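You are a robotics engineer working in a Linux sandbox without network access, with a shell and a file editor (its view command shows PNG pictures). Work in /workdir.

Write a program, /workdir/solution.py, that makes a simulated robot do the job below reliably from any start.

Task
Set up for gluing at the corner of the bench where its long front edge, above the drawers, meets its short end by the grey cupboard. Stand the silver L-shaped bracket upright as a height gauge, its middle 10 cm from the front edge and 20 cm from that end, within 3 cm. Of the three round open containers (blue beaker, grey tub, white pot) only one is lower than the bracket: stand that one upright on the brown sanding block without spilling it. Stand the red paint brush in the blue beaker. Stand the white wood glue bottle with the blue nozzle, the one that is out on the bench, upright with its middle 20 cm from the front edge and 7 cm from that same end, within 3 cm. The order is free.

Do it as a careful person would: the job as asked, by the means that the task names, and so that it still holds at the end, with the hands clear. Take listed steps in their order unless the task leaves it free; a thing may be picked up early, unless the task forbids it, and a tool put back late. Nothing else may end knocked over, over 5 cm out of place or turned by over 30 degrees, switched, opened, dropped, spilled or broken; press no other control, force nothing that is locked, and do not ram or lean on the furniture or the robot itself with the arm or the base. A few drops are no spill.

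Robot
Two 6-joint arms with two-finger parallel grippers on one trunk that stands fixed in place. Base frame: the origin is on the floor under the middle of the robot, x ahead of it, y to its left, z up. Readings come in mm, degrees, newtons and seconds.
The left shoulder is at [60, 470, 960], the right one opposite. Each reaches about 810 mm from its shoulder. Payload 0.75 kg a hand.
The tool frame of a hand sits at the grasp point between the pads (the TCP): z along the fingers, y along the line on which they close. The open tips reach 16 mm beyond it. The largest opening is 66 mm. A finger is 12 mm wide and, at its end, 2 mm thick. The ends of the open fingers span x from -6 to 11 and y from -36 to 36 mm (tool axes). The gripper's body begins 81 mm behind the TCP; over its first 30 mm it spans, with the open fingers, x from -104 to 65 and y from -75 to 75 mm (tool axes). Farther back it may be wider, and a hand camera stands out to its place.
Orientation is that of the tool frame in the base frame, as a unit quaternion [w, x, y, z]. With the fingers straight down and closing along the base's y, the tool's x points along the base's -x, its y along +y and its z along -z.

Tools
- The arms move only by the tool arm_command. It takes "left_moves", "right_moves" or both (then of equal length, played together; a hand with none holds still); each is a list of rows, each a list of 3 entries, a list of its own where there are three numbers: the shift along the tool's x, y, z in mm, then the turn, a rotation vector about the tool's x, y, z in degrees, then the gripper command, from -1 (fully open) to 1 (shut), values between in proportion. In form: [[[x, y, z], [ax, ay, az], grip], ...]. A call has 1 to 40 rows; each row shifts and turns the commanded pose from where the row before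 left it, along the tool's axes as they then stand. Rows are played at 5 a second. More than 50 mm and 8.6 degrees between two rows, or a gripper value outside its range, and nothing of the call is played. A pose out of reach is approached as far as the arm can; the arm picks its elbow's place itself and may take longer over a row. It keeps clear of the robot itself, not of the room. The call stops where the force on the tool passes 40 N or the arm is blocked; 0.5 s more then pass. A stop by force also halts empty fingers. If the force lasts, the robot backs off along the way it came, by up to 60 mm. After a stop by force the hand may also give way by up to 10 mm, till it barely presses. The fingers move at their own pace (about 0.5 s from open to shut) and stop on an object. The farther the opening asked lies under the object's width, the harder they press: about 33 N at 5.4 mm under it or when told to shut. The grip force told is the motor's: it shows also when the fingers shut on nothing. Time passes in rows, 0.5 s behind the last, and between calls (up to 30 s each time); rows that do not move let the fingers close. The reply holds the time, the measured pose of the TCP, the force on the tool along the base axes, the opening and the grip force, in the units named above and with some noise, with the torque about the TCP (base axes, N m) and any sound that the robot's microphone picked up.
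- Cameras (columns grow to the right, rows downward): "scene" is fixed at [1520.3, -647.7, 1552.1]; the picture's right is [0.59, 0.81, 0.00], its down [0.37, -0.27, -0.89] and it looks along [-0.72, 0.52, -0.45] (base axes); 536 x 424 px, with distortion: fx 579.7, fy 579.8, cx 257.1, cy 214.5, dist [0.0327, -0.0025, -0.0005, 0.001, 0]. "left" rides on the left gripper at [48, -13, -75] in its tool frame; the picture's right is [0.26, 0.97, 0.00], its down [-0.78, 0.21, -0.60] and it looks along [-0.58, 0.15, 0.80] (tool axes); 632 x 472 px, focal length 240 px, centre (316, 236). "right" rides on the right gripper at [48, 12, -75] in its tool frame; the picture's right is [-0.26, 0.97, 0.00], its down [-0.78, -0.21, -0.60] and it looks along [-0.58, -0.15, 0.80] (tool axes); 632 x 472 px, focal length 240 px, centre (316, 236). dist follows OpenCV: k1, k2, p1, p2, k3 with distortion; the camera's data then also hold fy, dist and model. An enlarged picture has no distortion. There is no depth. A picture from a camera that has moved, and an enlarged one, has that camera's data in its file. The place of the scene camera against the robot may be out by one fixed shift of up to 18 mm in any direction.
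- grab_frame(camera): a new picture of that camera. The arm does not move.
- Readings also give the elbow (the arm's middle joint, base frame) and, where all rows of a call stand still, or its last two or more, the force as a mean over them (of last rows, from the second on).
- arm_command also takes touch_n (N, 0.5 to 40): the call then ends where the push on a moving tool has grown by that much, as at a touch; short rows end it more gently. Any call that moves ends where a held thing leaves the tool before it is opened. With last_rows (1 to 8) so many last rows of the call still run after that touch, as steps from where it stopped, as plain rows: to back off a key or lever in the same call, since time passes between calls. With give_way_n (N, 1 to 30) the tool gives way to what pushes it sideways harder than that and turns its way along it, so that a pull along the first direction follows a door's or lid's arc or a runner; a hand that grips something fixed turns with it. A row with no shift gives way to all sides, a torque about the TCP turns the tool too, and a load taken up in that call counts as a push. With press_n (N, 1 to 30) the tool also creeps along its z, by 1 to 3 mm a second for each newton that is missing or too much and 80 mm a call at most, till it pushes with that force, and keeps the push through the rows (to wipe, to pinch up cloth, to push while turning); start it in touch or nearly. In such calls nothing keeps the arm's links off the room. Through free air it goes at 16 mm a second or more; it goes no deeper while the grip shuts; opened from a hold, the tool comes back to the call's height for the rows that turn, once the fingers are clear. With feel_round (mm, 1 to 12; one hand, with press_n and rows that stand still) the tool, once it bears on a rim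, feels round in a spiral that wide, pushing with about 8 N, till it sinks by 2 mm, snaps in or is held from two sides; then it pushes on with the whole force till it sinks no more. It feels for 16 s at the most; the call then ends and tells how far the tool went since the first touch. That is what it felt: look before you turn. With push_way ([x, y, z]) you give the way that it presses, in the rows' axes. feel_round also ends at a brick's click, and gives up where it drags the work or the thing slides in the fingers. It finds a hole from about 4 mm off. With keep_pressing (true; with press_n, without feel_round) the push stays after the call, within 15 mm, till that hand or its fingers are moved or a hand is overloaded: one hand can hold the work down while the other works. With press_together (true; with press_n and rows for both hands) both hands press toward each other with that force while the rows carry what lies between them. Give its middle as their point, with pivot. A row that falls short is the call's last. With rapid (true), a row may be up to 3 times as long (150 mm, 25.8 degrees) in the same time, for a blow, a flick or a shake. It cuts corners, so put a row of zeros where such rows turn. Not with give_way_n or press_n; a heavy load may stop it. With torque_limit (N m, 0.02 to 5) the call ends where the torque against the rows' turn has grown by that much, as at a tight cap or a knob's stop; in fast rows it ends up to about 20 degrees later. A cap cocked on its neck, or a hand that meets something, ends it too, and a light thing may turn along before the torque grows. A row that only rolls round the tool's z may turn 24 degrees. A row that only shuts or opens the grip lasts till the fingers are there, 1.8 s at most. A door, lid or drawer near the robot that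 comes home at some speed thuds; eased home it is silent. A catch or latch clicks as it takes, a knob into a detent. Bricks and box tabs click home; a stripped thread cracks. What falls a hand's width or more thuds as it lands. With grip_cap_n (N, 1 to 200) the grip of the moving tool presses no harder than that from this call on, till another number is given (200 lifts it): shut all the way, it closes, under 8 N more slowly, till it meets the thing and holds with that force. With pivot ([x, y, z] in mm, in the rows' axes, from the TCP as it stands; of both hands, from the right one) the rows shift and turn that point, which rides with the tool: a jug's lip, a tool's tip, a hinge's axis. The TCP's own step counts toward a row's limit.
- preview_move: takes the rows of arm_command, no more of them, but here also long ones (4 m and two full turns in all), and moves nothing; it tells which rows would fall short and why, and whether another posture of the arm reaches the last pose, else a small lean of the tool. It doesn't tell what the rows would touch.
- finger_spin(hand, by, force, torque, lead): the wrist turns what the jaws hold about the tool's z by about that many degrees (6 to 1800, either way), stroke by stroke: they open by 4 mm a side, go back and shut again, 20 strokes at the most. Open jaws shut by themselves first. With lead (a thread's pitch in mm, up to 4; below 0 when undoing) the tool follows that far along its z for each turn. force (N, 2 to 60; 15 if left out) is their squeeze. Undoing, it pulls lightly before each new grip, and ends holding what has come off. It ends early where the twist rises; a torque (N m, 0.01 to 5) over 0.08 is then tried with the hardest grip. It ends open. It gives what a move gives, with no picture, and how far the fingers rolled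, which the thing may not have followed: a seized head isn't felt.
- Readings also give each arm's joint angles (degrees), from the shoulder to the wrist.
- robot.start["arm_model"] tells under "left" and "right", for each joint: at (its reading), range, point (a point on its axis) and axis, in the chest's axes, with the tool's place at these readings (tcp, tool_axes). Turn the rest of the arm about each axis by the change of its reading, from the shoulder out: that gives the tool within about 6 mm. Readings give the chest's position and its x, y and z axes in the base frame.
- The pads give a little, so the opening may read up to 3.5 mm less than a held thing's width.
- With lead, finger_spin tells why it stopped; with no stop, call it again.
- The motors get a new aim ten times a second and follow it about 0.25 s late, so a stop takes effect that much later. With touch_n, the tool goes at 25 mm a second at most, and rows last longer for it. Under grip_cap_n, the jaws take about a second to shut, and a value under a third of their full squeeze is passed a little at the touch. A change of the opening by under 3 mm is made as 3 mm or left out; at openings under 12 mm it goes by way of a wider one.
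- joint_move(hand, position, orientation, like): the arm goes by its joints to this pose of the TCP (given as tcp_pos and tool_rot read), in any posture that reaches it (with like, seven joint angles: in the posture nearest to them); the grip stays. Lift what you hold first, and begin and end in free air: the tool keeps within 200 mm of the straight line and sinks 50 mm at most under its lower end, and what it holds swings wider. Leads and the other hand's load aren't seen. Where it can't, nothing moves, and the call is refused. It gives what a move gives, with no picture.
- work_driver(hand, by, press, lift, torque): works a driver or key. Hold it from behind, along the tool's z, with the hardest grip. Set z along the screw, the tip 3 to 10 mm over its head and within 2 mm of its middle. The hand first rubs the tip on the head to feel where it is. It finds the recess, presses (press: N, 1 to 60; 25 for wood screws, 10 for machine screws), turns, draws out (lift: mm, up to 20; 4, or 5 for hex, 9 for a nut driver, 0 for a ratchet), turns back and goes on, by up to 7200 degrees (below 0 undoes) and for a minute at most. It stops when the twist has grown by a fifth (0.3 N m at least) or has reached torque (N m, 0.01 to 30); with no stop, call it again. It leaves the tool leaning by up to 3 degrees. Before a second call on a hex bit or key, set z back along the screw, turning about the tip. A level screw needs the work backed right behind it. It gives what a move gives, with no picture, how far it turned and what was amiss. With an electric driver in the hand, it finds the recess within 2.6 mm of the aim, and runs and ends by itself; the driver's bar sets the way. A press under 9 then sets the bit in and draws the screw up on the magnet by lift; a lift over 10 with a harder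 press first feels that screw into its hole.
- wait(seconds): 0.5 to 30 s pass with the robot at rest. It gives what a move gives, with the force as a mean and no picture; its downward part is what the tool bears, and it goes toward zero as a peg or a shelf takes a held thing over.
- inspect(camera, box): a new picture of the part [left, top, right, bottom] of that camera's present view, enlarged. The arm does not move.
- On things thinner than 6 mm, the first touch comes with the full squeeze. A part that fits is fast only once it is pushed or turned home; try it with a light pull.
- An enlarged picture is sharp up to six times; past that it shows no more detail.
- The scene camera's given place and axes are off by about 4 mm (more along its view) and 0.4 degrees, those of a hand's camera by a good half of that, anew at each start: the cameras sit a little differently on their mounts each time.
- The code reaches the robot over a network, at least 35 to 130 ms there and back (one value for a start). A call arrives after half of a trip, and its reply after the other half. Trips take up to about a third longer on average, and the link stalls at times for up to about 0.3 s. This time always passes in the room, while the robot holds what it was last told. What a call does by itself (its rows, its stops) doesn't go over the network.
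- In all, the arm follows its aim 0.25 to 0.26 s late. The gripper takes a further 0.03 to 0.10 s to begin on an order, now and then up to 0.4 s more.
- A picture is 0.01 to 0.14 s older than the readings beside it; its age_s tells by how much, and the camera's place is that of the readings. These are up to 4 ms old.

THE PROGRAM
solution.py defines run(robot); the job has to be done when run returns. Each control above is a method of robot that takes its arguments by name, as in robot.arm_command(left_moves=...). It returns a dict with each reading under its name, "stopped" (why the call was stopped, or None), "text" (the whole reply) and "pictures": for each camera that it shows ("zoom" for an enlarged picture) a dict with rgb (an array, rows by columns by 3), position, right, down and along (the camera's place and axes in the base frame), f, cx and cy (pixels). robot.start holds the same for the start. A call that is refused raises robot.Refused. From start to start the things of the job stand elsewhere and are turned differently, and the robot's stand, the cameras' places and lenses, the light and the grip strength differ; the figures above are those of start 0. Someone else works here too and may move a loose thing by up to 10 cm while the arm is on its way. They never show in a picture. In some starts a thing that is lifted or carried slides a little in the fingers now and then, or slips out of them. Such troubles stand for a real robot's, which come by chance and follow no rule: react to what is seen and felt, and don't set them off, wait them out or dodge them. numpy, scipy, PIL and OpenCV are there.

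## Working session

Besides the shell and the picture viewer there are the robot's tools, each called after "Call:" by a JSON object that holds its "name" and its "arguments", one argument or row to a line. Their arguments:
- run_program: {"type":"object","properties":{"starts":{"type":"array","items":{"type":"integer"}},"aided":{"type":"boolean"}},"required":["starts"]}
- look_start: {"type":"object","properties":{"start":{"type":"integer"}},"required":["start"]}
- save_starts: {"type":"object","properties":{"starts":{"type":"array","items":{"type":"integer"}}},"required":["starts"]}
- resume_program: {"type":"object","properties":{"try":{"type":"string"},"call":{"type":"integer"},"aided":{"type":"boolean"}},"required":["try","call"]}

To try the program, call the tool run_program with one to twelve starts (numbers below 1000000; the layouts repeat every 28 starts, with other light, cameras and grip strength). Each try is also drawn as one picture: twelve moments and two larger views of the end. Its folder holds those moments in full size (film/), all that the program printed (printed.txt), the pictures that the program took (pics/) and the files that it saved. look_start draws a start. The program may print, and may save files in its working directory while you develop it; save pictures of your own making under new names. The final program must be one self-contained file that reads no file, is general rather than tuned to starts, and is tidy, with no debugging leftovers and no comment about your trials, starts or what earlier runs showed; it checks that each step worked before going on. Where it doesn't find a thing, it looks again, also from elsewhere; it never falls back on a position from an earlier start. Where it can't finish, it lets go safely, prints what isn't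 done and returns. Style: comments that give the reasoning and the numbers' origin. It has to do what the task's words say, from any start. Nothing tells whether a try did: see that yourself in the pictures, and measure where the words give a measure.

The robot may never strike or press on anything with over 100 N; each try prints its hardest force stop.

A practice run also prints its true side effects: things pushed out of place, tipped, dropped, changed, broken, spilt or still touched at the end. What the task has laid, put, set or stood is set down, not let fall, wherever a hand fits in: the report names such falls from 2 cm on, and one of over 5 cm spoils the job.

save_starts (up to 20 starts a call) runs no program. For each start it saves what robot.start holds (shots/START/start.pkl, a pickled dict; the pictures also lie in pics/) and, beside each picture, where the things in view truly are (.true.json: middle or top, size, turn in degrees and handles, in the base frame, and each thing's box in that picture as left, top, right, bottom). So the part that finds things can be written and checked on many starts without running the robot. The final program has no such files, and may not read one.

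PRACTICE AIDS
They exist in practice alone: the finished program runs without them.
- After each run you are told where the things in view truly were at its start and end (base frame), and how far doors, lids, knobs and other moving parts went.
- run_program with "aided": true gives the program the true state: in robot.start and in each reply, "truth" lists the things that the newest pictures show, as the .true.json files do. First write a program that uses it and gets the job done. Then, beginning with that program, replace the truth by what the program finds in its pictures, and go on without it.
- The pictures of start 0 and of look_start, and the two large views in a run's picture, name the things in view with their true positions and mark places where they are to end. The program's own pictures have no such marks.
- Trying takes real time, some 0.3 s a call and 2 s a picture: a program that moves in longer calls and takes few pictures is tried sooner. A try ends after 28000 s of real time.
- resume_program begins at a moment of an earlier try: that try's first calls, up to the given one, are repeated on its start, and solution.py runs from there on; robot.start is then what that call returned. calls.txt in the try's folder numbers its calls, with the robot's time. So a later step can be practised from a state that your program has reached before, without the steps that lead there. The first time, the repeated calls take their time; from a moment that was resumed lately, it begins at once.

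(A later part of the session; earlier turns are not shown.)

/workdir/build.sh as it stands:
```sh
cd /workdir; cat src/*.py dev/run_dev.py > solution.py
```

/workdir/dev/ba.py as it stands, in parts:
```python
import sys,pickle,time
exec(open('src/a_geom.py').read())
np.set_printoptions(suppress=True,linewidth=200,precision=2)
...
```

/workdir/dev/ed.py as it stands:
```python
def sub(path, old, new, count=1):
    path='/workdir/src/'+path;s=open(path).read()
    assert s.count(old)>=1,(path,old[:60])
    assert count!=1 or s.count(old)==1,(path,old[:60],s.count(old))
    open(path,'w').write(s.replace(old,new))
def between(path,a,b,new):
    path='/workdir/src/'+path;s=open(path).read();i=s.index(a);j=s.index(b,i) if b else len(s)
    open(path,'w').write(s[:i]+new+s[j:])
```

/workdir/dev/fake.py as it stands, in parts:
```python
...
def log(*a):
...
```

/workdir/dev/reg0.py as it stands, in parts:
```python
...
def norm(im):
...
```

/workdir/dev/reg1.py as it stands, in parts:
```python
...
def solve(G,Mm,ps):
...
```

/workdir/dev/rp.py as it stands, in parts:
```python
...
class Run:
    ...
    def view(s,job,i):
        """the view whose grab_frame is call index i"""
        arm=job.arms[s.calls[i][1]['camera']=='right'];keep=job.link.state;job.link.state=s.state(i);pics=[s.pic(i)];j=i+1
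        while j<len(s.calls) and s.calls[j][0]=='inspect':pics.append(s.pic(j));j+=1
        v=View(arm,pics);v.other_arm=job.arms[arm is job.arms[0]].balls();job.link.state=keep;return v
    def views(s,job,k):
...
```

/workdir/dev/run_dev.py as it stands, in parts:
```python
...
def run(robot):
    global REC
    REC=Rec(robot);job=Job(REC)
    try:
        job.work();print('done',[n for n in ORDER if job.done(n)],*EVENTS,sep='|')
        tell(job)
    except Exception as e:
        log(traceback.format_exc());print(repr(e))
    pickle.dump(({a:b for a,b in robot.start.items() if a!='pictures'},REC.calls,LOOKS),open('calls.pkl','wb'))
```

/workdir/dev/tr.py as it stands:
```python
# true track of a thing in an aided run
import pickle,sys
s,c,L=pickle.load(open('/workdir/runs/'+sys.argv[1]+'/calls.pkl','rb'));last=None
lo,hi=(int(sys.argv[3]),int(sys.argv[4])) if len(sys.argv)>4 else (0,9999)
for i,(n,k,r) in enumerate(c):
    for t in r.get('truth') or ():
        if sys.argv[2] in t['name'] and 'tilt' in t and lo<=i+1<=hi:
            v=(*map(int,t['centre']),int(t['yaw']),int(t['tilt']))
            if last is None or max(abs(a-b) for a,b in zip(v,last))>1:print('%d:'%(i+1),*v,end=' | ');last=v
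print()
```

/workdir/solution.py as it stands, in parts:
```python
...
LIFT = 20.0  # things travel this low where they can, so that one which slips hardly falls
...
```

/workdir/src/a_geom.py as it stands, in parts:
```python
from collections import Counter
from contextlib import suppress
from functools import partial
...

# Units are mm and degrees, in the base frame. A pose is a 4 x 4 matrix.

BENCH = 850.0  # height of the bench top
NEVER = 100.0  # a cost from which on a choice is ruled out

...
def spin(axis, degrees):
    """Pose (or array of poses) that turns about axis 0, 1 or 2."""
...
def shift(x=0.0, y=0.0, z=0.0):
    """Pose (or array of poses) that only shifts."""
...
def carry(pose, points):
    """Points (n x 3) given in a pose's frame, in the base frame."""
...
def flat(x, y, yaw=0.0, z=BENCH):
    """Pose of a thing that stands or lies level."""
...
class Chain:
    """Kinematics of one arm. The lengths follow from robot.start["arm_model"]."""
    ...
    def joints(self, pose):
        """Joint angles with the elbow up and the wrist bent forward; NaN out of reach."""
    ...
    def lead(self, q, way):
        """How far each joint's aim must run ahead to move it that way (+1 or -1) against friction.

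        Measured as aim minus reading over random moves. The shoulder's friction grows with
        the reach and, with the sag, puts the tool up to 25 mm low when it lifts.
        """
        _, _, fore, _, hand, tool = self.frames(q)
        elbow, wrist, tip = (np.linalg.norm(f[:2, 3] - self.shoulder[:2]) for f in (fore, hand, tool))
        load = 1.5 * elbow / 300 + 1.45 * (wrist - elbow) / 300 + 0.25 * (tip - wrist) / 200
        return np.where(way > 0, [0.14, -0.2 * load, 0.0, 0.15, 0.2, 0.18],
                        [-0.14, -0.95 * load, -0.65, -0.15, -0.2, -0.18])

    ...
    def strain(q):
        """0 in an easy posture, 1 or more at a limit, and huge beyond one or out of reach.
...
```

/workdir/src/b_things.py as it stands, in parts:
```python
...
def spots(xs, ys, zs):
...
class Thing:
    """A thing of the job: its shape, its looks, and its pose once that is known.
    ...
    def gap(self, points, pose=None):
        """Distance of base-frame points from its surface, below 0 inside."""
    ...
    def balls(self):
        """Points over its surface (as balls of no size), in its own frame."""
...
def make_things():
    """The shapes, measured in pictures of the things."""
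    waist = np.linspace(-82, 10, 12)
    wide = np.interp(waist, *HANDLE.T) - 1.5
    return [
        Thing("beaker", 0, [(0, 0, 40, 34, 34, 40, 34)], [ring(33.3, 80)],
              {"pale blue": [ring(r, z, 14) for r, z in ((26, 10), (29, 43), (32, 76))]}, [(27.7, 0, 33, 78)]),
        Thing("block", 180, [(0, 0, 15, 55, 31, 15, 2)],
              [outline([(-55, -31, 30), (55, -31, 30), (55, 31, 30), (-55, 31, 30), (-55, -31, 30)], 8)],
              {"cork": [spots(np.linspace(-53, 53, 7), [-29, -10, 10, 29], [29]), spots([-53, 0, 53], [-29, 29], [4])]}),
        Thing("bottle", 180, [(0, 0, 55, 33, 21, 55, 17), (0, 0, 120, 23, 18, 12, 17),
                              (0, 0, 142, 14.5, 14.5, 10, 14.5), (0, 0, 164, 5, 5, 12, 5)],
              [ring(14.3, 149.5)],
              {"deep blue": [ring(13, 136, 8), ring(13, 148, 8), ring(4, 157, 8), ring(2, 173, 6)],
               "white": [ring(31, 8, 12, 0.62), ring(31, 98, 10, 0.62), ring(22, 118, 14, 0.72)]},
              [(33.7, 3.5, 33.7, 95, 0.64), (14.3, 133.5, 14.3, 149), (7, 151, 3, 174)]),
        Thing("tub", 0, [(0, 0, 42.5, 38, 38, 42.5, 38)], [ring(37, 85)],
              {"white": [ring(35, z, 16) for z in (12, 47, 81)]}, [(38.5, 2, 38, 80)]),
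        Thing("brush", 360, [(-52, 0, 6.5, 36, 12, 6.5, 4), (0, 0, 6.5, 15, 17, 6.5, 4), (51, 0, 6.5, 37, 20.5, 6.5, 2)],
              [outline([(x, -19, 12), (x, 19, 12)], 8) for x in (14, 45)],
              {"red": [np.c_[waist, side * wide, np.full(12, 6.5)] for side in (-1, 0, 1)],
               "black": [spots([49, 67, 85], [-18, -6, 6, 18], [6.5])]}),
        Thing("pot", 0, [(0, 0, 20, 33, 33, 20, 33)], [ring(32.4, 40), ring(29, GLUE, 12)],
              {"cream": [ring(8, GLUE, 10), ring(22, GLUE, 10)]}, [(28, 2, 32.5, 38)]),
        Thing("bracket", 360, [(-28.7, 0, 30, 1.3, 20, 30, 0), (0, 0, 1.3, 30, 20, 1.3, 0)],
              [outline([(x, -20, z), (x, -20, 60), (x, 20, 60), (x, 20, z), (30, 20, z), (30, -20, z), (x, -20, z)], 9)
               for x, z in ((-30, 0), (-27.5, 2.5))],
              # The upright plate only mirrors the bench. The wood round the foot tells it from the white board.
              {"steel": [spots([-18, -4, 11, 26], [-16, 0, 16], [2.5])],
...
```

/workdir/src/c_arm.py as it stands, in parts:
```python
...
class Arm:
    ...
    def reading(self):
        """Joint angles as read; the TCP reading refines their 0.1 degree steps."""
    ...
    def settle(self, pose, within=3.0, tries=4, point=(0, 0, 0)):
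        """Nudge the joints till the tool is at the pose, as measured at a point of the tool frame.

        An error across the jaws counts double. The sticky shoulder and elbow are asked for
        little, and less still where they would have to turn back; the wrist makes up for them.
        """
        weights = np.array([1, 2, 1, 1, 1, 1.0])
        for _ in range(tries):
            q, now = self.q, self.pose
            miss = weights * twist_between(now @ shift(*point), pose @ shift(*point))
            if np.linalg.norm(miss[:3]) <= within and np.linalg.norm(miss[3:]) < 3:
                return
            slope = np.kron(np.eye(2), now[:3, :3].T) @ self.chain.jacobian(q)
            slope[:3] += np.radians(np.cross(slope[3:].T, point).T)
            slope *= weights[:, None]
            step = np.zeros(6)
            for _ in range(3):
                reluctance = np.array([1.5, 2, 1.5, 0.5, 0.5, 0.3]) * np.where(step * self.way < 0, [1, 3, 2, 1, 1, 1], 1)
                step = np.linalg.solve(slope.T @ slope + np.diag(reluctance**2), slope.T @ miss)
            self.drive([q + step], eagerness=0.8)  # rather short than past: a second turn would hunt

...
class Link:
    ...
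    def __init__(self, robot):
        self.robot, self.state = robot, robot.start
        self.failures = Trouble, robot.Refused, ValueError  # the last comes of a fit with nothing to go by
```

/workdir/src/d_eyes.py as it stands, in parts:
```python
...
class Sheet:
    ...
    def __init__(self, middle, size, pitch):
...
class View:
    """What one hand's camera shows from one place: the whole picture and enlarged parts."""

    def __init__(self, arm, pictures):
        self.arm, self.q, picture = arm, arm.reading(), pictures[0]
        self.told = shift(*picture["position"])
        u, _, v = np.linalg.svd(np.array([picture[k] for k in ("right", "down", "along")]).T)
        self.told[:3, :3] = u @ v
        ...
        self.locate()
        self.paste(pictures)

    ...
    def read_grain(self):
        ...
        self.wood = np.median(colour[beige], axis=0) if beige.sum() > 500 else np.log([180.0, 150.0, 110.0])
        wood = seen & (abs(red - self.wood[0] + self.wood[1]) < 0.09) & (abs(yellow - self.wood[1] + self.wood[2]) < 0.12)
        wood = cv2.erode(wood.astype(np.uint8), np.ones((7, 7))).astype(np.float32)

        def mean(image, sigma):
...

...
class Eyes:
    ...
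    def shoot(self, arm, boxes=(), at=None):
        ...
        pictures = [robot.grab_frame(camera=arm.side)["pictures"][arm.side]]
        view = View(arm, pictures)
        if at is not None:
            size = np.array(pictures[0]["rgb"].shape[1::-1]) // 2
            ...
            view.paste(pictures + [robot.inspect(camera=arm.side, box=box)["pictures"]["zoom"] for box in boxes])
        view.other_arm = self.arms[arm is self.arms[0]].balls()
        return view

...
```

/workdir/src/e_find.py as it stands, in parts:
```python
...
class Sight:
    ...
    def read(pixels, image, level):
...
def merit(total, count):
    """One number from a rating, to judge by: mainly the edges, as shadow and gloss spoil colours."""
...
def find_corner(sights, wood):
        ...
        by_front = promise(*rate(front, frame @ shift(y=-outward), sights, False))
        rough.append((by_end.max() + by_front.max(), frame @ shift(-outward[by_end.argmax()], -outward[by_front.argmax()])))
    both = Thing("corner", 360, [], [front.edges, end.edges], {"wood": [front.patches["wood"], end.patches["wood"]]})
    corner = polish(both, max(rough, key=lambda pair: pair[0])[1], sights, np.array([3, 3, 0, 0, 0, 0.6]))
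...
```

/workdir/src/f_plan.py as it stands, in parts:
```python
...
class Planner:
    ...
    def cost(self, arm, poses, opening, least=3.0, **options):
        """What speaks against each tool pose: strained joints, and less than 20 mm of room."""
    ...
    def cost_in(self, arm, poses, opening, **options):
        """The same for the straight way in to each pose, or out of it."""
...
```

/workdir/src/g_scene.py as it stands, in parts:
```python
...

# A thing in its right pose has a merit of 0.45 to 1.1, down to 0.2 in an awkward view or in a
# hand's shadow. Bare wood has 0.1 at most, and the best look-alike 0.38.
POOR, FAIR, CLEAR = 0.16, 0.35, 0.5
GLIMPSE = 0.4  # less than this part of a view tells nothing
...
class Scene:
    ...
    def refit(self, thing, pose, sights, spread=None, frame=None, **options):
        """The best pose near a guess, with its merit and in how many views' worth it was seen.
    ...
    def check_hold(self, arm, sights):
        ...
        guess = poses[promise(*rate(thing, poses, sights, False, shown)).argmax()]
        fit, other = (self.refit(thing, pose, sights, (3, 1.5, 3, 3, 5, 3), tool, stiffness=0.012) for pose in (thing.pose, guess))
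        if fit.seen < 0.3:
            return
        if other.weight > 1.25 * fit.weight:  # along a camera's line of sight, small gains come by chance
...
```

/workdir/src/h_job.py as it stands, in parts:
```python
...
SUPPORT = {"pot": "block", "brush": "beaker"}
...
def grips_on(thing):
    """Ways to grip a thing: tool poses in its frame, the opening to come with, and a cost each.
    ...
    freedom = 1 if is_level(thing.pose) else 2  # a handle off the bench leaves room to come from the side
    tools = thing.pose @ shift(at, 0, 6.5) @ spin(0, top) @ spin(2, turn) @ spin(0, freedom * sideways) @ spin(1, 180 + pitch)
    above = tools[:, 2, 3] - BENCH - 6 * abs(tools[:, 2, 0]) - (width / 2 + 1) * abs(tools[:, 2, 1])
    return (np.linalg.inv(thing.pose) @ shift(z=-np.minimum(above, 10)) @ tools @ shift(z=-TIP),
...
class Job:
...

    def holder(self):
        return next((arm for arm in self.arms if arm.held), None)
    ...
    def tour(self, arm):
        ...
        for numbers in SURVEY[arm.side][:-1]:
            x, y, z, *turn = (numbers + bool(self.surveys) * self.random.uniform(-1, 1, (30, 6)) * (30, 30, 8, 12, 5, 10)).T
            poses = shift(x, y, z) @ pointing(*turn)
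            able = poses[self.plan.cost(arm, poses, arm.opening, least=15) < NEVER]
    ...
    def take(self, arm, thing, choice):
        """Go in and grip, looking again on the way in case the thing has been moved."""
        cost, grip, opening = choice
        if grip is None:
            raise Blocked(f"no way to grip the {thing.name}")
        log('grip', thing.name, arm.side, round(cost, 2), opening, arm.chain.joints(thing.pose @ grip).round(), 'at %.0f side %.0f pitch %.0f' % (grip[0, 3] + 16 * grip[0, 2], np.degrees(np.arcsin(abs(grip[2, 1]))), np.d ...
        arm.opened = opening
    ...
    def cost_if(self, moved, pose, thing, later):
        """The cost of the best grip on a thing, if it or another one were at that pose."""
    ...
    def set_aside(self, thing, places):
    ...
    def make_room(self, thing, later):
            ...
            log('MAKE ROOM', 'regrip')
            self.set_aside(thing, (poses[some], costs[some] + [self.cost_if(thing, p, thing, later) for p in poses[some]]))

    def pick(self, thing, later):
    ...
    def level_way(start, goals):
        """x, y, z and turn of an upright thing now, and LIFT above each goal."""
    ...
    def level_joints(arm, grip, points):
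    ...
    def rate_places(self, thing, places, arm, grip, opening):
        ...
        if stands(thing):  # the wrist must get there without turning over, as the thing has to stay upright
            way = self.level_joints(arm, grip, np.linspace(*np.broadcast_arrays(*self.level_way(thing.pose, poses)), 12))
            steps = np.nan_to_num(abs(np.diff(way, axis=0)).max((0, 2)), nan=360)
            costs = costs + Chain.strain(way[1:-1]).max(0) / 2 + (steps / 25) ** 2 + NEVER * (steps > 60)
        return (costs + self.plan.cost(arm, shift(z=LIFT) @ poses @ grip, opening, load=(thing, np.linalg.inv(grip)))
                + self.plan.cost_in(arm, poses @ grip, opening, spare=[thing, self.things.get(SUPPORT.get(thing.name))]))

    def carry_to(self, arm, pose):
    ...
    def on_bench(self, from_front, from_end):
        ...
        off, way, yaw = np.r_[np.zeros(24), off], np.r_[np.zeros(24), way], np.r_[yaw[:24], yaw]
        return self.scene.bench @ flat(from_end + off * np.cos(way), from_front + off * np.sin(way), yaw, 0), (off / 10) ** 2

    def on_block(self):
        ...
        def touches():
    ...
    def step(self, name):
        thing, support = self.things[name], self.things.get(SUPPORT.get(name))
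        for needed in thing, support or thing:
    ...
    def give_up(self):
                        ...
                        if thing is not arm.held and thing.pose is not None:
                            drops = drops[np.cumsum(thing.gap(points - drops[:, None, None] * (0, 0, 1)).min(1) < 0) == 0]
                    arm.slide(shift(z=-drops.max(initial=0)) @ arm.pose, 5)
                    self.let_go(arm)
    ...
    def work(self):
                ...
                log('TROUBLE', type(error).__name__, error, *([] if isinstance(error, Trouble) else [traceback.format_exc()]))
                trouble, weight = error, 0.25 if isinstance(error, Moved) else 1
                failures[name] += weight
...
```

```bash
cd /workdir; export OMP_NUM_THREADS=1 OPENBLAS_NUM_THREADS=1; grep -E "TROUBLE|KNOWN|SABOT|STEP|grip |draw" runs/019_start12/log.txt | cut -c1-230 | head -30; python dev/tr.py 019_start12 'paint brush' | cut -c1-900; ls runs/019_start12/film; python - <<'E'
from PIL import Image
im=Image.open('/workdir/runs/019_start12/film.png');print(im.size)
E
```

```text
65 94s KNOWN bea 569,58,850/0 blo 352,49,850/152 bot 641,181,850/24 tub 633,-35,850/0 bru 649,-209,850/-162 pot 461,91,850/0 bra 491,206,850/-167
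65 94s STEP bracket
69 94s grip bracket left 0.21 30 [ 16.  28.  92.  47.  52. -91.] at -29 side 0 pitch 0
76 134s TROUBLE Moved the bracket has moved
76 134s KNOWN bea 569,58,850/0 blo 352,49,850/152 bot 641,181,850/24 tub 633,-35,850/0 bru 649,-209,850/-162 pot 461,91,850/0 bra 438,157,850/174
76 134s STEP bracket
82 144s grip bracket left 0.24 30 [ 23.  28.  91.  47.  56. -96.] at -29 side 0 pitch 0
117 184s STEP pot
123 195s grip pot left 0.05 66.0 [  29.   33.   91.   61.   47. -101.] at -0 side 0 pitch -0
159 232s STEP brush
164 242s grip brush right 3.98 34.0 [ 26.  44.  68. -11.  29.  16.] at -24 side 0 pitch -40
198 278s grip brush left 0.13 36 [ 57.  44.  62. -59.  31. -25.] at -66 side 90 pitch 25
231 333s SABOTAGE
235 333s TROUBLE Trouble the brush has slipped out
302 435s KNOWN bea 568,59,850/0 blo 353,49,850/153 bot 641,181,850/22 tub 643,-50,850/0 bru 661,16,850/-175 pot 354,48,880/-19 bra 466,-40,850/-150
302 435s STEP brush
306 435s TROUBLE Blocked no way to grip the brush
369 527s KNOWN bea 568,59,850/0 blo 353,49,850/153 bot 641,180,850/23 tub 643,-53,850/0 bru 661,18,850/-174 pot 354,48,880/-19 bra 466,-39,850/-150
369 527s STEP bottle
373 527s grip bottle left 0.01 54 [ 12.  39.  69.  78.  53. -98.] at -0 side 0 pitch -0
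401 571s SABOTAGE
405 571s TROUBLE Trouble the bottle has slipped out
472 669s KNOWN bea 569,59,850/0 blo 353,50,850/153 bot 524,160,869/137 up[0. 1. 0.] tub 642,-53,850/0 bru 661,18,850/-174 pot 354,47,880/-19 bra 466,-39,850/-151
472 669s STEP bottle
476 669s grip bottle left 0.92 54 [17. 42. 63. 10. 57. 61.] at -3 side 0 pitch -20
507 715s TROUBLE Moved the bottle has slid in the fingers
507 715s KNOWN bea 569,59,850/0 blo 353,50,850/153 bot 475,136,870/120 up[-0.07 -0.22  0.97] tub 642,-53,850/0 bru 661,18,850/-174 pot 354,47,880/-19 bra 466,-39,850/-151
507 715s STEP bottle
520 731s STEP brush
526 742s TROUBLE Blocked no way to grip the brush
1: 641 -209 857 -162 0 | 185: 642 -212 857 -164 0 | 187: 638 -215 857 -164 1 | 188: 639 -215 867 -163 2 | 189: 643 -213 876 -164 2 | 194: 498 -135 929 -98 29 | 200: 497 -136 931 -98 29 | 225: 499 -137 930 -98 30 | 227: 565 60 1043 -113 89 | 228: 556 78 1045 -102 89 | 229: 652 19 857 -175 0 | 
00_0s.png
01_28s.png
02_77s.png
03_143s.png
04_184s.png
05_255s.png
06_326s.png
07_458s.png
08_570s.png
09_721s.png
10_998s.png
11_1085s.png
(1280, 1000)
```

View /workdir/runs/019_start12/film.png

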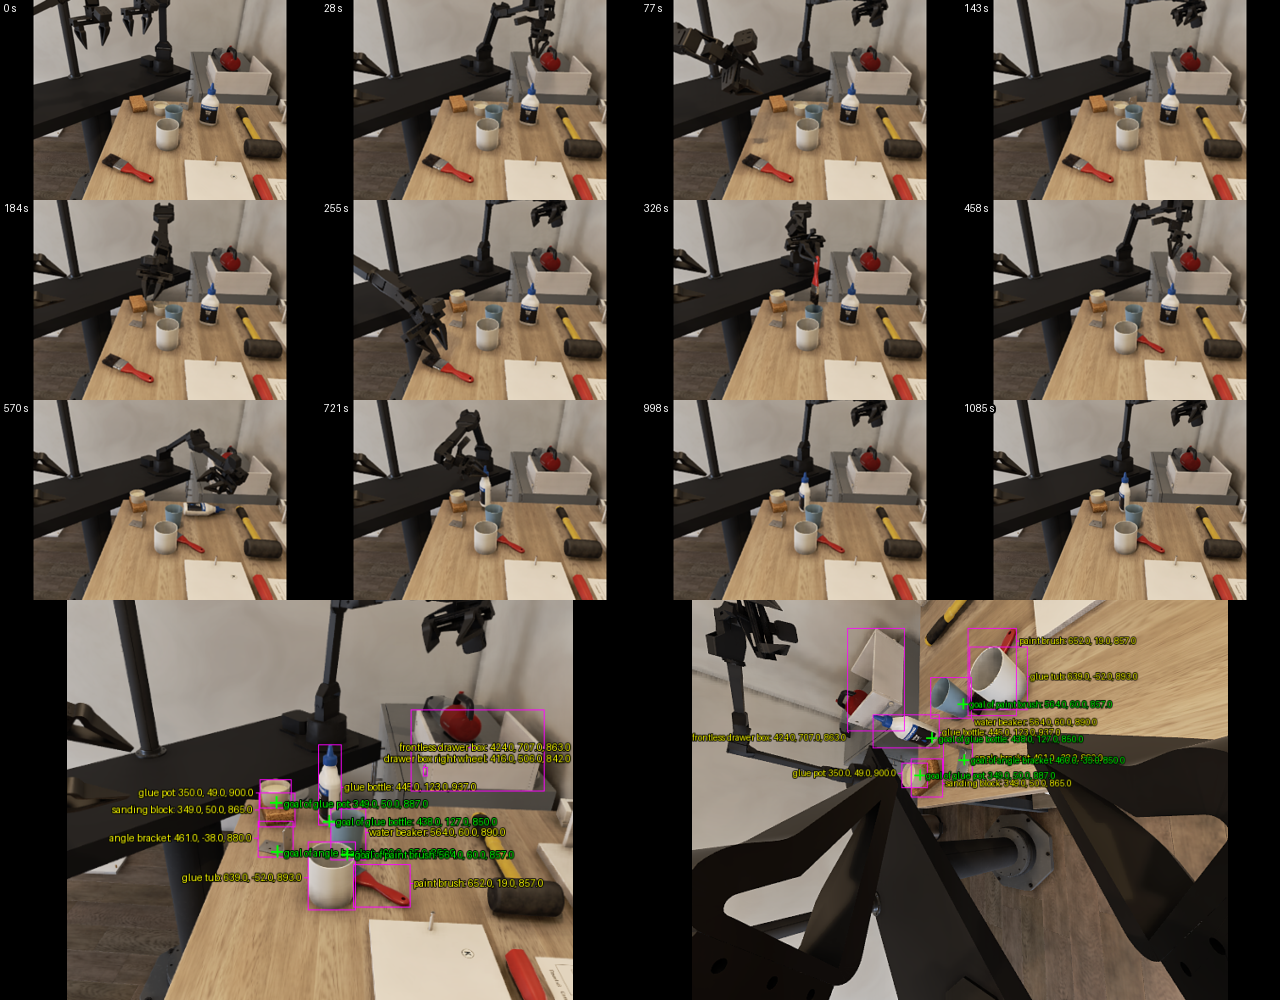

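```bash
cd /workdir && cat dev/fake.py | head -60; grep -h " draw " runs/01[67]*/log.txt runs/02*/log.txt | cut -c1-120; awk 'length>120 && $0 !~ /^ *log\(/ {print FILENAME": "FNR": "length}' src/*.py
```

```text
# kinematic stand-in robot + truth scene: exercises the planning without the simulator
exec(open('/workdir/dev/off.py').read().split("if __name__")[0])
import traceback
VERB=os.environ.get('V')
def log(*a):
    if VERB:print(*a)
    if a[0] in('grip','place','handover','dip','draw'):OUT.append('%s %s'%(a[0] if a[0]!='grip' else a[1][:3]+a[2][0],[x for x in a if isinstance(x,(float,np.floating))][0])+(' '+a[-1] if a[1]=='brush' else ' E' if a[1]=='bracket' and a[0]=='grip' and a[4]>40 else ''))
class Fake:
    Refused=KeyboardInterrupt
    def __init__(s,n):
        s.start=pickle.load(open(f'/workdir/shots/{n}/start.pkl','rb'));s.state=dict(s.start);s.state['stopped']=None;s.arms={}
    def arm_command(s,**k):
        for side,arm in s.arms.items():
            if side+'_moves' in k:
                rows=k[side+'_moves'];q=arm.aim-arm.lead(arm.aim,arm.way);q=arm.aim-arm.lead(q,arm.way);s.state=dict(s.state);s.state['clock']+=.5+len(rows)/5
                s.state[side+'_joint angles']=np.insert(q,2,0);s.state[side+'_tcp_pos']=arm.chain.tool(q)[:3,3];s.state[side+'_grip_width']=max(arm.asked,15)
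        return s.state
GRIPS={k:Grip(v[0],0,99) for k,v in GRIPS.items()}
for n in map(int,sys.argv[1:]):
    OUT=[];r=Fake(n);job=Job(r);r.arms={a.side:a for a in job.arms};tr=start_truth(n);t0=time.time()
    c=np.array(tr['workbench top']['top'][:2]);job.scene.bench=flat(*c,-45)@shift(-900,-400)
    for t in job.things.values():t.pose=job.scene.bench@shift(319,218) if t.name=='tub' else tpose(tr,t.name)
    for t in job.things.values():t.lost=False
    def look(f):
        for a in job.arms:
            if a.held:a.held.pose=a.pose@a.grip
    job.scene.look=look
    try:
        for a in job.arms[::-1]:job.rest(a)
        for name in ORDER:job.step(name)
    except Trouble as e:OUT.append('!! '+str(e))
    print(n,'%.0fs cpu %.0f'%(r.state['clock'],time.time()-t0),' | '.join(OUT),flush=True)
164 226s draw 1.05 [-40. -20.   0.] [25. 48. 60. -0. 30.  0.]
233 321s draw 1.23 [-60.   0.   0.] [17. 40. 74. -0. 24.  0.]
149 206s draw 0.88 [-60. -40.   0.] [34. 34. 85.  0. 19.  0.]
162 229s draw 1.24 [-80. -40.   0.] [22. 45. 65.  0. 28. -0.]
155 217s draw 1.68 [-100.  -20.    0.] [22. 48. 59.  0. 31.  0.]
153 211s draw 0.01 25 42 [-80. -40.   0.] [22. 44. 66. -0. 27.  0.]
163 235s draw 4.25 2 50 [-100. -100.    0.] [23. 58. 44.  0. 28. -0.]
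151 217s draw 0.03 25 42 [-40. -40.   0.] [25. 48. 60.  0. 31. -0.]
155 215s draw 0.08 25 42 [-60.   0.   0.] [17. 41. 73.  0. 24. -0.]
148 201s draw 0.02 25 42 [-100.  -20.    0.] [22. 47. 60. -0. 30.  0.]
src/b_things.py: 120: 121
src/b_things.py: 129: 121
src/c_arm.py: 146: 122
src/d_eyes.py: 100: 122
src/e_find.py: 187: 124
src/g_scene.py: 168: 131
src/h_job.py: 60: 126
src/h_job.py: 124: 124
src/h_job.py: 241: 123
src/h_job.py: 273: 121
src/h_job.py: 277: 121
src/h_job.py: 317: 125
src/h_job.py: 534: 122
```

```bash
cd /workdir && export OMP_NUM_THREADS=1 OPENBLAS_NUM_THREADS=1 && sed -i "s/if a\[0\] in('grip','place','handover','dip','draw'):OUT/if a[0]=='draw':OUT.append('PULL %s'%a[4])\n    if a[0] in('grip','place','handover','dip','draw'):OUT/" dev/fake.py && (python dev/fake.py $(seq 0 13) > /tmp/before_a.txt & python dev/fake.py $(seq 14 27) > /tmp/before_b.txt; wait); cat /tmp/before_a.txt /tmp/before_b.txt | grep -E "PULL|!!" | cut -c1-200
cat > /tmp/e.py <<'E'
exec(open('/workdir/dev/ed.py').read())
between('h_job.py','        efforts = self.plan.cost_in(arm, touches(), 0','        log(\'draw\'','''        efforts = self.plan.cost_in(arm, touches(), 0, spare=[brush], least=8) + abs(at - 25) / 12 + (tilt - 42) / 12
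        k, choices = efforts.argmin(), []
        tools, _, costs = grips_on(brush)
        others = [thing for thing in self.things.values() if thing is not brush and thing.pose is not None]
        for pull in spots(np.arange(-100, 1, 20), np.arange(-100, 101, 20), [0]):
            way = shift(*np.linspace(0 * pull, pull, 8).T)
            poses = way @ brush.pose
            gaps = np.min([thing.gap(carry(poses, brush.balls()[:, :3])) for thing in others], axis=(0, 2))
            if (np.linalg.solve(self.scene.bench, poses[-1])[1, 3] > 45  # not up to the front edge
                    and gaps[-1] > 30 and gaps.min() >= min(gaps[0], 15)
                    and self.plan.cost(arm, way @ touches()[k], 0, spare=[brush], least=8).max() < NEVER):
                best = (costs + Chain.strain(arm.chain.joints(poses[-1] @ tools))).min()
                choices.append((best + np.linalg.norm(pull) / 100, pull))
        _, pull = min(choices, key=lambda choice: choice[0], default=(NEVER, np.zeros(3)))
        if np.linalg.norm(pull) < 30 or efforts[k] >= NEVER:
            return
''')
E
python /tmp/e.py; (python dev/fake.py $(seq 0 13) > /tmp/after_a.txt & python dev/fake.py $(seq 14 27) > /tmp/after_b.txt; wait); echo; cat /tmp/after_a.txt /tmp/after_b.txt | grep -E "PULL|!!" | cut -c1-200
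```

```text
2 182s cpu 10 bral 4.63 E | place 1.11 | potl 0.05 | place 0.0 | PULL [-100.   40.    0.] | draw 0.03 | brur 2.0 at -44 side 5 pitch 10 | dip 0.68 | botl 0.06 | place 0.09
3 217s cpu 13 bral 0.1 | place 0.07 | potl 0.05 | place 0.01 | PULL [-100.    0.    0.] | draw 0.0 | brur 4.61 at -24 side 5 pitch -30 | handover 0.87 | brul 0.17 at -68 side 90 pitch 10 | dip 0.09 | 
7 219s cpu 15 bral 0.35 | place 0.09 | potl 0.05 | place 0.0 | PULL [-60. -40.   0.] | draw 0.46 | brur 3.89 at -24 side 0 pitch -20 | handover 1.35 | brul 0.18 at -68 side 90 pitch 10 | dip 0.14 | bo
15 217s cpu 14 bral 0.3 | place 0.06 | potl 0.05 | place 0.0 | PULL [-40. -40.   0.] | draw 0.15 | brur 5.16 at 30 side 5 pitch 40 | handover 1.39 | brul 0.14 at -53 side 0 pitch 10 | dip 0.11 | botl 
16 216s cpu 14 bral 0.02 | place 0.02 | potl 0.06 | place 0.0 | PULL [-60. -20.   0.] | draw 0.22 | brur 4.34 at 30 side 0 pitch -40 | handover 1.05 | brul 0.04 at -51 side 90 pitch 25 | dip 0.01 | bo
19 213s cpu 15 bral 1.97 | place 1.02 | potl 0.05 | place 0.0 | PULL [-60.   0.   0.] | draw 0.07 | brur 4.49 at -24 side 5 pitch -40 | handover 1.84 | brul 0.16 at -68 side 90 pitch 10 | dip 0.08 | b
22 212s cpu 16 bral 0.05 | place 0.05 | potl 0.05 | place 0.0 | PULL [-80. -40.   0.] | draw 0.0 | brur 4.59 at -24 side 5 pitch 10 | handover 1.6 | brul 0.59 at -66 side 0 pitch 25 | dip 0.37 | botl 
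25 208s cpu 18 bral 1.99 | place 1.89 | potl 0.05 | place 0.0 | PULL [-100.  -20.    0.] | draw 0.0 | brur 4.27 at -24 side 5 pitch -30 | handover 1.42 | brul 0.14 at -68 side 90 pitch 10 | dip 0.08 |

2 182s cpu 11 bral 4.63 E | place 1.11 | potl 0.05 | place 0.0 | PULL [-100.   40.    0.] | draw 0.03 | brur 2.0 at -44 side 5 pitch 10 | dip 0.68 | botl 0.06 | place 0.09
3 217s cpu 16 bral 0.1 | place 0.07 | potl 0.05 | place 0.01 | PULL [-100.    0.    0.] | draw 0.0 | brur 4.61 at -24 side 5 pitch -30 | handover 0.87 | brul 0.17 at -68 side 90 pitch 10 | dip 0.09 | 
7 222s cpu 15 bral 0.35 | place 0.09 | potl 0.05 | place 0.0 | PULL [  0. -80.   0.] | draw 0.46 | brur 4.29 at -24 side 0 pitch -40 | handover 1.01 | brul 0.18 at -68 side 90 pitch 10 | dip 0.14 | bo
15 217s cpu 15 bral 0.3 | place 0.06 | potl 0.05 | place 0.0 | PULL [-40. -40.   0.] | draw 0.15 | brur 5.16 at 30 side 5 pitch 40 | handover 1.39 | brul 0.14 at -53 side 0 pitch 10 | dip 0.11 | botl 
16 216s cpu 15 bral 0.02 | place 0.02 | potl 0.06 | place 0.0 | PULL [-60. -20.   0.] | draw 0.22 | brur 4.34 at 30 side 0 pitch -40 | handover 1.05 | brul 0.04 at -51 side 90 pitch 25 | dip 0.01 | bo
19 213s cpu 15 bral 1.97 | place 1.02 | potl 0.05 | place 0.0 | PULL [-60.   0.   0.] | draw 0.07 | brur 4.49 at -24 side 5 pitch -40 | handover 1.84 | brul 0.16 at -68 side 90 pitch 10 | dip 0.08 | b
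22 212s cpu 17 bral 0.05 | place 0.05 | potl 0.05 | place 0.0 | PULL [-80. -40.   0.] | draw 0.0 | brur 4.59 at -24 side 5 pitch 10 | handover 1.6 | brul 0.59 at -66 side 0 pitch 25 | dip 0.37 | botl 
25 208s cpu 17 bral 1.99 | place 1.89 | potl 0.05 | place 0.0 | PULL [-100.  -20.    0.] | draw 0.0 | brur 4.27 at -24 side 5 pitch -30 | handover 1.42 | brul 0.14 at -68 side 90 pitch 10 | dip 0.08 |
```

```bash
cd /workdir && cat > /tmp/e.py <<'E'
exec(open('/workdir/dev/ed.py').read())
sub('a_geom.py','from collections import Counter\n','''"""Set up the corner of the bench for gluing.

The hand cameras first look over the bench from all round. The wood's grain, which these views
share, gives the errors of the arms' readings; models of the things, fitted to edges and colours,
then give their poses. Bracket, pot, brush and bottle are moved in turn, each with a new look
before the grip, after the lift, before it is set down and after it is let go. Whenever a look or
a reading disagrees, the hands get clear, look again and plan anew.

Units are mm and degrees, in the base frame. A pose is a 4 x 4 matrix.
"""

from collections import Counter
''')
sub('a_geom.py','''# Units are mm and degrees, in the base frame. A pose is a 4 x 4 matrix.

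BENCH = 850.0  # height of the bench top
''','''BENCH = 850.0  # height of the bench top above the floor
''')
sub('a_geom.py','''        Measured as aim minus reading over random moves. The shoulder's friction grows with
        the reach and, with the sag, puts the tool up to 25 mm low when it lifts.
''','''        The figures are a moving joint's aim less its reading. The shoulder's friction grows with
        the load on it, so with the reach, and puts the tool up to 25 mm low when it lifts.
''')
sub('b_things.py','''    """The shapes, measured in pictures of the things."""''','''    """The things' shapes, with their sizes as triangulated from close views."""''')
sub('b_things.py','''              {"cork": [spots(np.linspace(-53, 53, 7), [-29, -10, 10, 29], [29]), spots([-53, 0, 53], [-29, 29], [4])]}),
''','''              {"cork": [spots(np.linspace(-53, 53, 7), [-29, -10, 10, 29], [29]),
                        spots([-53, 0, 53], [-29, 29], [4])]}),
''')
sub('b_things.py','''        Thing("brush", 360, [(-52, 0, 6.5, 36, 12, 6.5, 4), (0, 0, 6.5, 15, 17, 6.5, 4), (51, 0, 6.5, 37, 20.5, 6.5, 2)],
''','''        Thing("brush", 360, [(-52, 0, 6.5, 36, 12, 6.5, 4), (0, 0, 6.5, 15, 17, 6.5, 4),
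                             (51, 0, 6.5, 37, 20.5, 6.5, 2)],
''')
sub('c_arm.py','''                reluctance = np.array([1.5, 2, 1.5, 0.5, 0.5, 0.3]) * np.where(step * self.way < 0, [1, 3, 2, 1, 1, 1], 1)
''','''                reluctance = np.where(step * self.way < 0, [1.5, 6, 3, 0.5, 0.5, 0.3], [1.5, 2, 1.5, 0.5, 0.5, 0.3])
''')
sub('c_arm.py','''        self.failures = Trouble, robot.Refused, ValueError  # the last comes of a fit with nothing to go by''',
'''        self.failures = Trouble, robot.Refused, ValueError, cv2.error  # the last two: a fit with nothing to go by''')
sub('d_eyes.py','''        wood = seen & (abs(red - self.wood[0] + self.wood[1]) < 0.09) & (abs(yellow - self.wood[1] + self.wood[2]) < 0.12)
''','''        usual_red, usual_yellow = -np.diff(self.wood)
        wood = seen & (abs(red - usual_red) < 0.09) & (abs(yellow - usual_yellow) < 0.12)
''')
sub('d_eyes.py','''    def __init__(self, arm, pictures):
        self.arm, self.q, picture = arm, arm.reading(), pictures[0]
''','''    def __init__(self, arm, pictures, other_arm):
        self.arm, self.q, picture = arm, arm.reading(), pictures[0]
        self.other_arm = other_arm.balls()  # it may hide things
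''')
sub('d_eyes.py','''        view = View(arm, pictures)
''','''        view = View(arm, pictures, self.arms[arm is self.arms[0]])
''')
sub('d_eyes.py','''        view.other_arm = self.arms[arm is self.arms[0]].balls()
''','')
sub('e_find.py','''        rough.append((by_end.max() + by_front.max(), frame @ shift(-outward[by_end.argmax()], -outward[by_front.argmax()])))
''','''        frame = frame @ shift(-outward[by_end.argmax()], -outward[by_front.argmax()])
        rough.append((by_end.max() + by_front.max(), frame))
''')
sub('g_scene.py','''        fit, other = (self.refit(thing, pose, sights, (3, 1.5, 3, 3, 5, 3), tool, stiffness=0.012) for pose in (thing.pose, guess))
''','''        fit, other = (self.refit(thing, pose, sights, (3, 1.5, 3, 3, 5, 3), tool, stiffness=0.012)
                      for pose in (thing.pose, guess))
''')
sub('g_scene.py','''# A thing in its right pose has a merit of 0.45 to 1.1, down to 0.2 in an awkward view or in a
# hand's shadow. Bare wood has 0.1 at most, and the best look-alike 0.38.
''','''# Limits for a fit's merit. The right pose rates 0.45 to 1.1, or down to 0.2 in a hand's shadow.
# Bare wood stays under 0.1, and a look-alike under 0.4.
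''')
sub('g_scene.py','POOR, FAIR, CLEAR = 0.16, 0.35, 0.5','POOR, CLEAR = 0.16, 0.5')
sub('h_job.py','''    tools = thing.pose @ shift(at, 0, 6.5) @ spin(0, top) @ spin(2, turn) @ spin(0, freedom * sideways) @ spin(1, 180 + pitch)
''','''    tools = (thing.pose @ shift(at, 0, 6.5) @ spin(0, top) @ spin(2, turn)
             @ spin(0, freedom * sideways) @ spin(1, 180 + pitch))
''')
sub('h_job.py','''            x, y, z, *turn = (numbers + bool(self.surveys) * self.random.uniform(-1, 1, (30, 6)) * (30, 30, 8, 12, 5, 10)).T
''','''            scatter = bool(self.surveys) * self.random.uniform(-1, 1, (30, 6)) * (30, 30, 8, 12, 5, 10)
            x, y, z, *turn = (numbers + scatter).T
''')
sub('h_job.py','''            self.set_aside(thing, (poses[some], costs[some] + [self.cost_if(thing, p, thing, later) for p in poses[some]]))
''','''            regrips = [self.cost_if(thing, pose, thing, later) for pose in poses[some]]
            self.set_aside(thing, (poses[some], costs[some] + regrips))
''')
sub('h_job.py','''            way = self.level_joints(arm, grip, np.linspace(*np.broadcast_arrays(*self.level_way(thing.pose, poses)), 12))
''','''            ends = np.broadcast_arrays(*self.level_way(thing.pose, poses))
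            way = self.level_joints(arm, grip, np.linspace(*ends, 12))
''')
sub('h_job.py','''        return (costs + self.plan.cost(arm, shift(z=LIFT) @ poses @ grip, opening, load=(thing, np.linalg.inv(grip)))
                + self.plan.cost_in(arm, poses @ grip, opening, spare=[thing, self.things.get(SUPPORT.get(thing.name))]))
''','''        return (costs + self.plan.cost(arm, shift(z=LIFT) @ poses @ grip, opening, load=(thing, np.linalg.inv(grip)))
                + self.plan.cost_in(arm, poses @ grip, opening, spare=[thing, self.support(thing.name)]))
''')
sub('h_job.py','''    def holder(self):''','''    def support(self, name):
        """What a thing is to end on or in; None for the bench."""
        return self.things.get(SUPPORT.get(name))

    def holder(self):''')
s=open('/workdir/src/h_job.py').read();s=s.replace('self.things[name], self.things.get(SUPPORT.get(name))','self.things[name], self.support(name)');open('/workdir/src/h_job.py','w').write(s)
sub('h_job.py','''        return self.scene.bench @ flat(from_end + off * np.cos(way), from_front + off * np.sin(way), yaw, 0), (off / 10) ** 2
''','''        poses = flat(from_end + off * np.cos(way), from_front + off * np.sin(way), yaw, 0)
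        return self.scene.bench @ poses, (off / 10) ** 2
''')
sub('h_job.py','''                            drops = drops[np.cumsum(thing.gap(points - drops[:, None, None] * (0, 0, 1)).min(1) < 0) == 0]
''','''                            inside = thing.gap(points - drops[:, None, None] * (0, 0, 1)).min(1) < 0
                            drops = drops[np.cumsum(inside) == 0]
''')
sub('h_job.py','''        cost, grip, opening = choice
''','''        _, grip, opening = choice
''')
sub('h_job.py','''round(cost, 2), opening, arm.chain''','''round(choice[0], 2), opening, arm.chain''')
E
python /tmp/e.py; sed -i 's/v=View(arm,pics);v.other_arm=job.arms\[arm is job.arms\[0\]\].balls();/v=View(arm,pics,job.arms[arm is job.arms[0]]);/' dev/rp.py; grep -n FAIR src/*.py dev/*.py | head; awk 'length>120 && $0 !~ /^ *log\(/ {print FILENAME": "FNR": "length}' src/*.py
cat > dev/lint.py <<'E'
import ast,sys,re,collections
src=open('/workdir/solution.py').read();tree=ast.parse(src)
words=collections.Counter(re.findall(r'[A-Za-z_]\w*',re.sub(r'#.*','',src)))
for n in ast.walk(tree):
    if isinstance(n,(ast.FunctionDef,ast.ClassDef)) and words[n.name]<2:print('unused def',n.name)
    if isinstance(n,ast.FunctionDef):
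        st={x.id for x in ast.walk(n) if isinstance(x,ast.Name) and isinstance(x.ctx,ast.Store)}|{a.arg for a in n.args.args}
        ld={x.id for x in ast.walk(n) if isinstance(x,ast.Name) and isinstance(x.ctx,ast.Load)}
        for v in st-ld-{'_','self'}:print('unused local',n.name,v)
    if isinstance(n,ast.Attribute) and isinstance(n.ctx,ast.Store) and not any(isinstance(m,ast.Attribute) and m.attr==n.attr and isinstance(m.ctx,ast.Load) for m in ast.walk(tree)):print('unused attr',n.attr)
for n in tree.body:
    if isinstance(n,ast.Assign):
        for x in ast.walk(n.targets[0]):
            if isinstance(x,ast.Name) and words[x.id]<2:print('unused global',x.id)
import builtins
defined={x.id for x in ast.walk(tree) if isinstance(x,ast.Name) and isinstance(x.ctx,ast.Store)}|{n.name for n in ast.walk(tree) if isinstance(n,(ast.FunctionDef,ast.ClassDef,ast.ExceptHandler))}|{a.arg for a in ast.walk(tree) if isinstance(a,ast.arg)}|{(a.asname or a.name) for a in ast.walk(tree) if isinstance(a,ast.alias)}|set(dir(builtins))
print('undefined',{x.id for x in ast.walk(tree) if isinstance(x,ast.Name)}-defined)
print(len(src.splitlines()),'lines; longest',max(map(len,src.splitlines())))
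E
sh final.sh; python dev/lint.py
```

```text
undefined set()
1791 lines; longest 120
```

```bash
cd /workdir && cat > /tmp/e.py <<'E'
exec(open('/workdir/dev/ed.py').read())
sub('h_job.py','''                trouble, weight = error, 0.25 if''','''                print(f"Trouble: {error}")
                trouble, weight = error, 0.25 if''')
E
python /tmp/e.py; sed -i "s/,\*EVENTS,sep='|')/)/" dev/run_dev.py; sh build.sh; cp solution.py sol_v6.py; export OMP_NUM_THREADS=1 OPENBLAS_NUM_THREADS=1; python dev/rp.py 021_start40 3 | tail -3
```

```text
   fit pot [0.67 0.9 ] [0.81]
   fit bracket [0.47 0.87] [1.6]
   focus moved by [-0.   0.1  0.   0.  -0.  -0.6]
```

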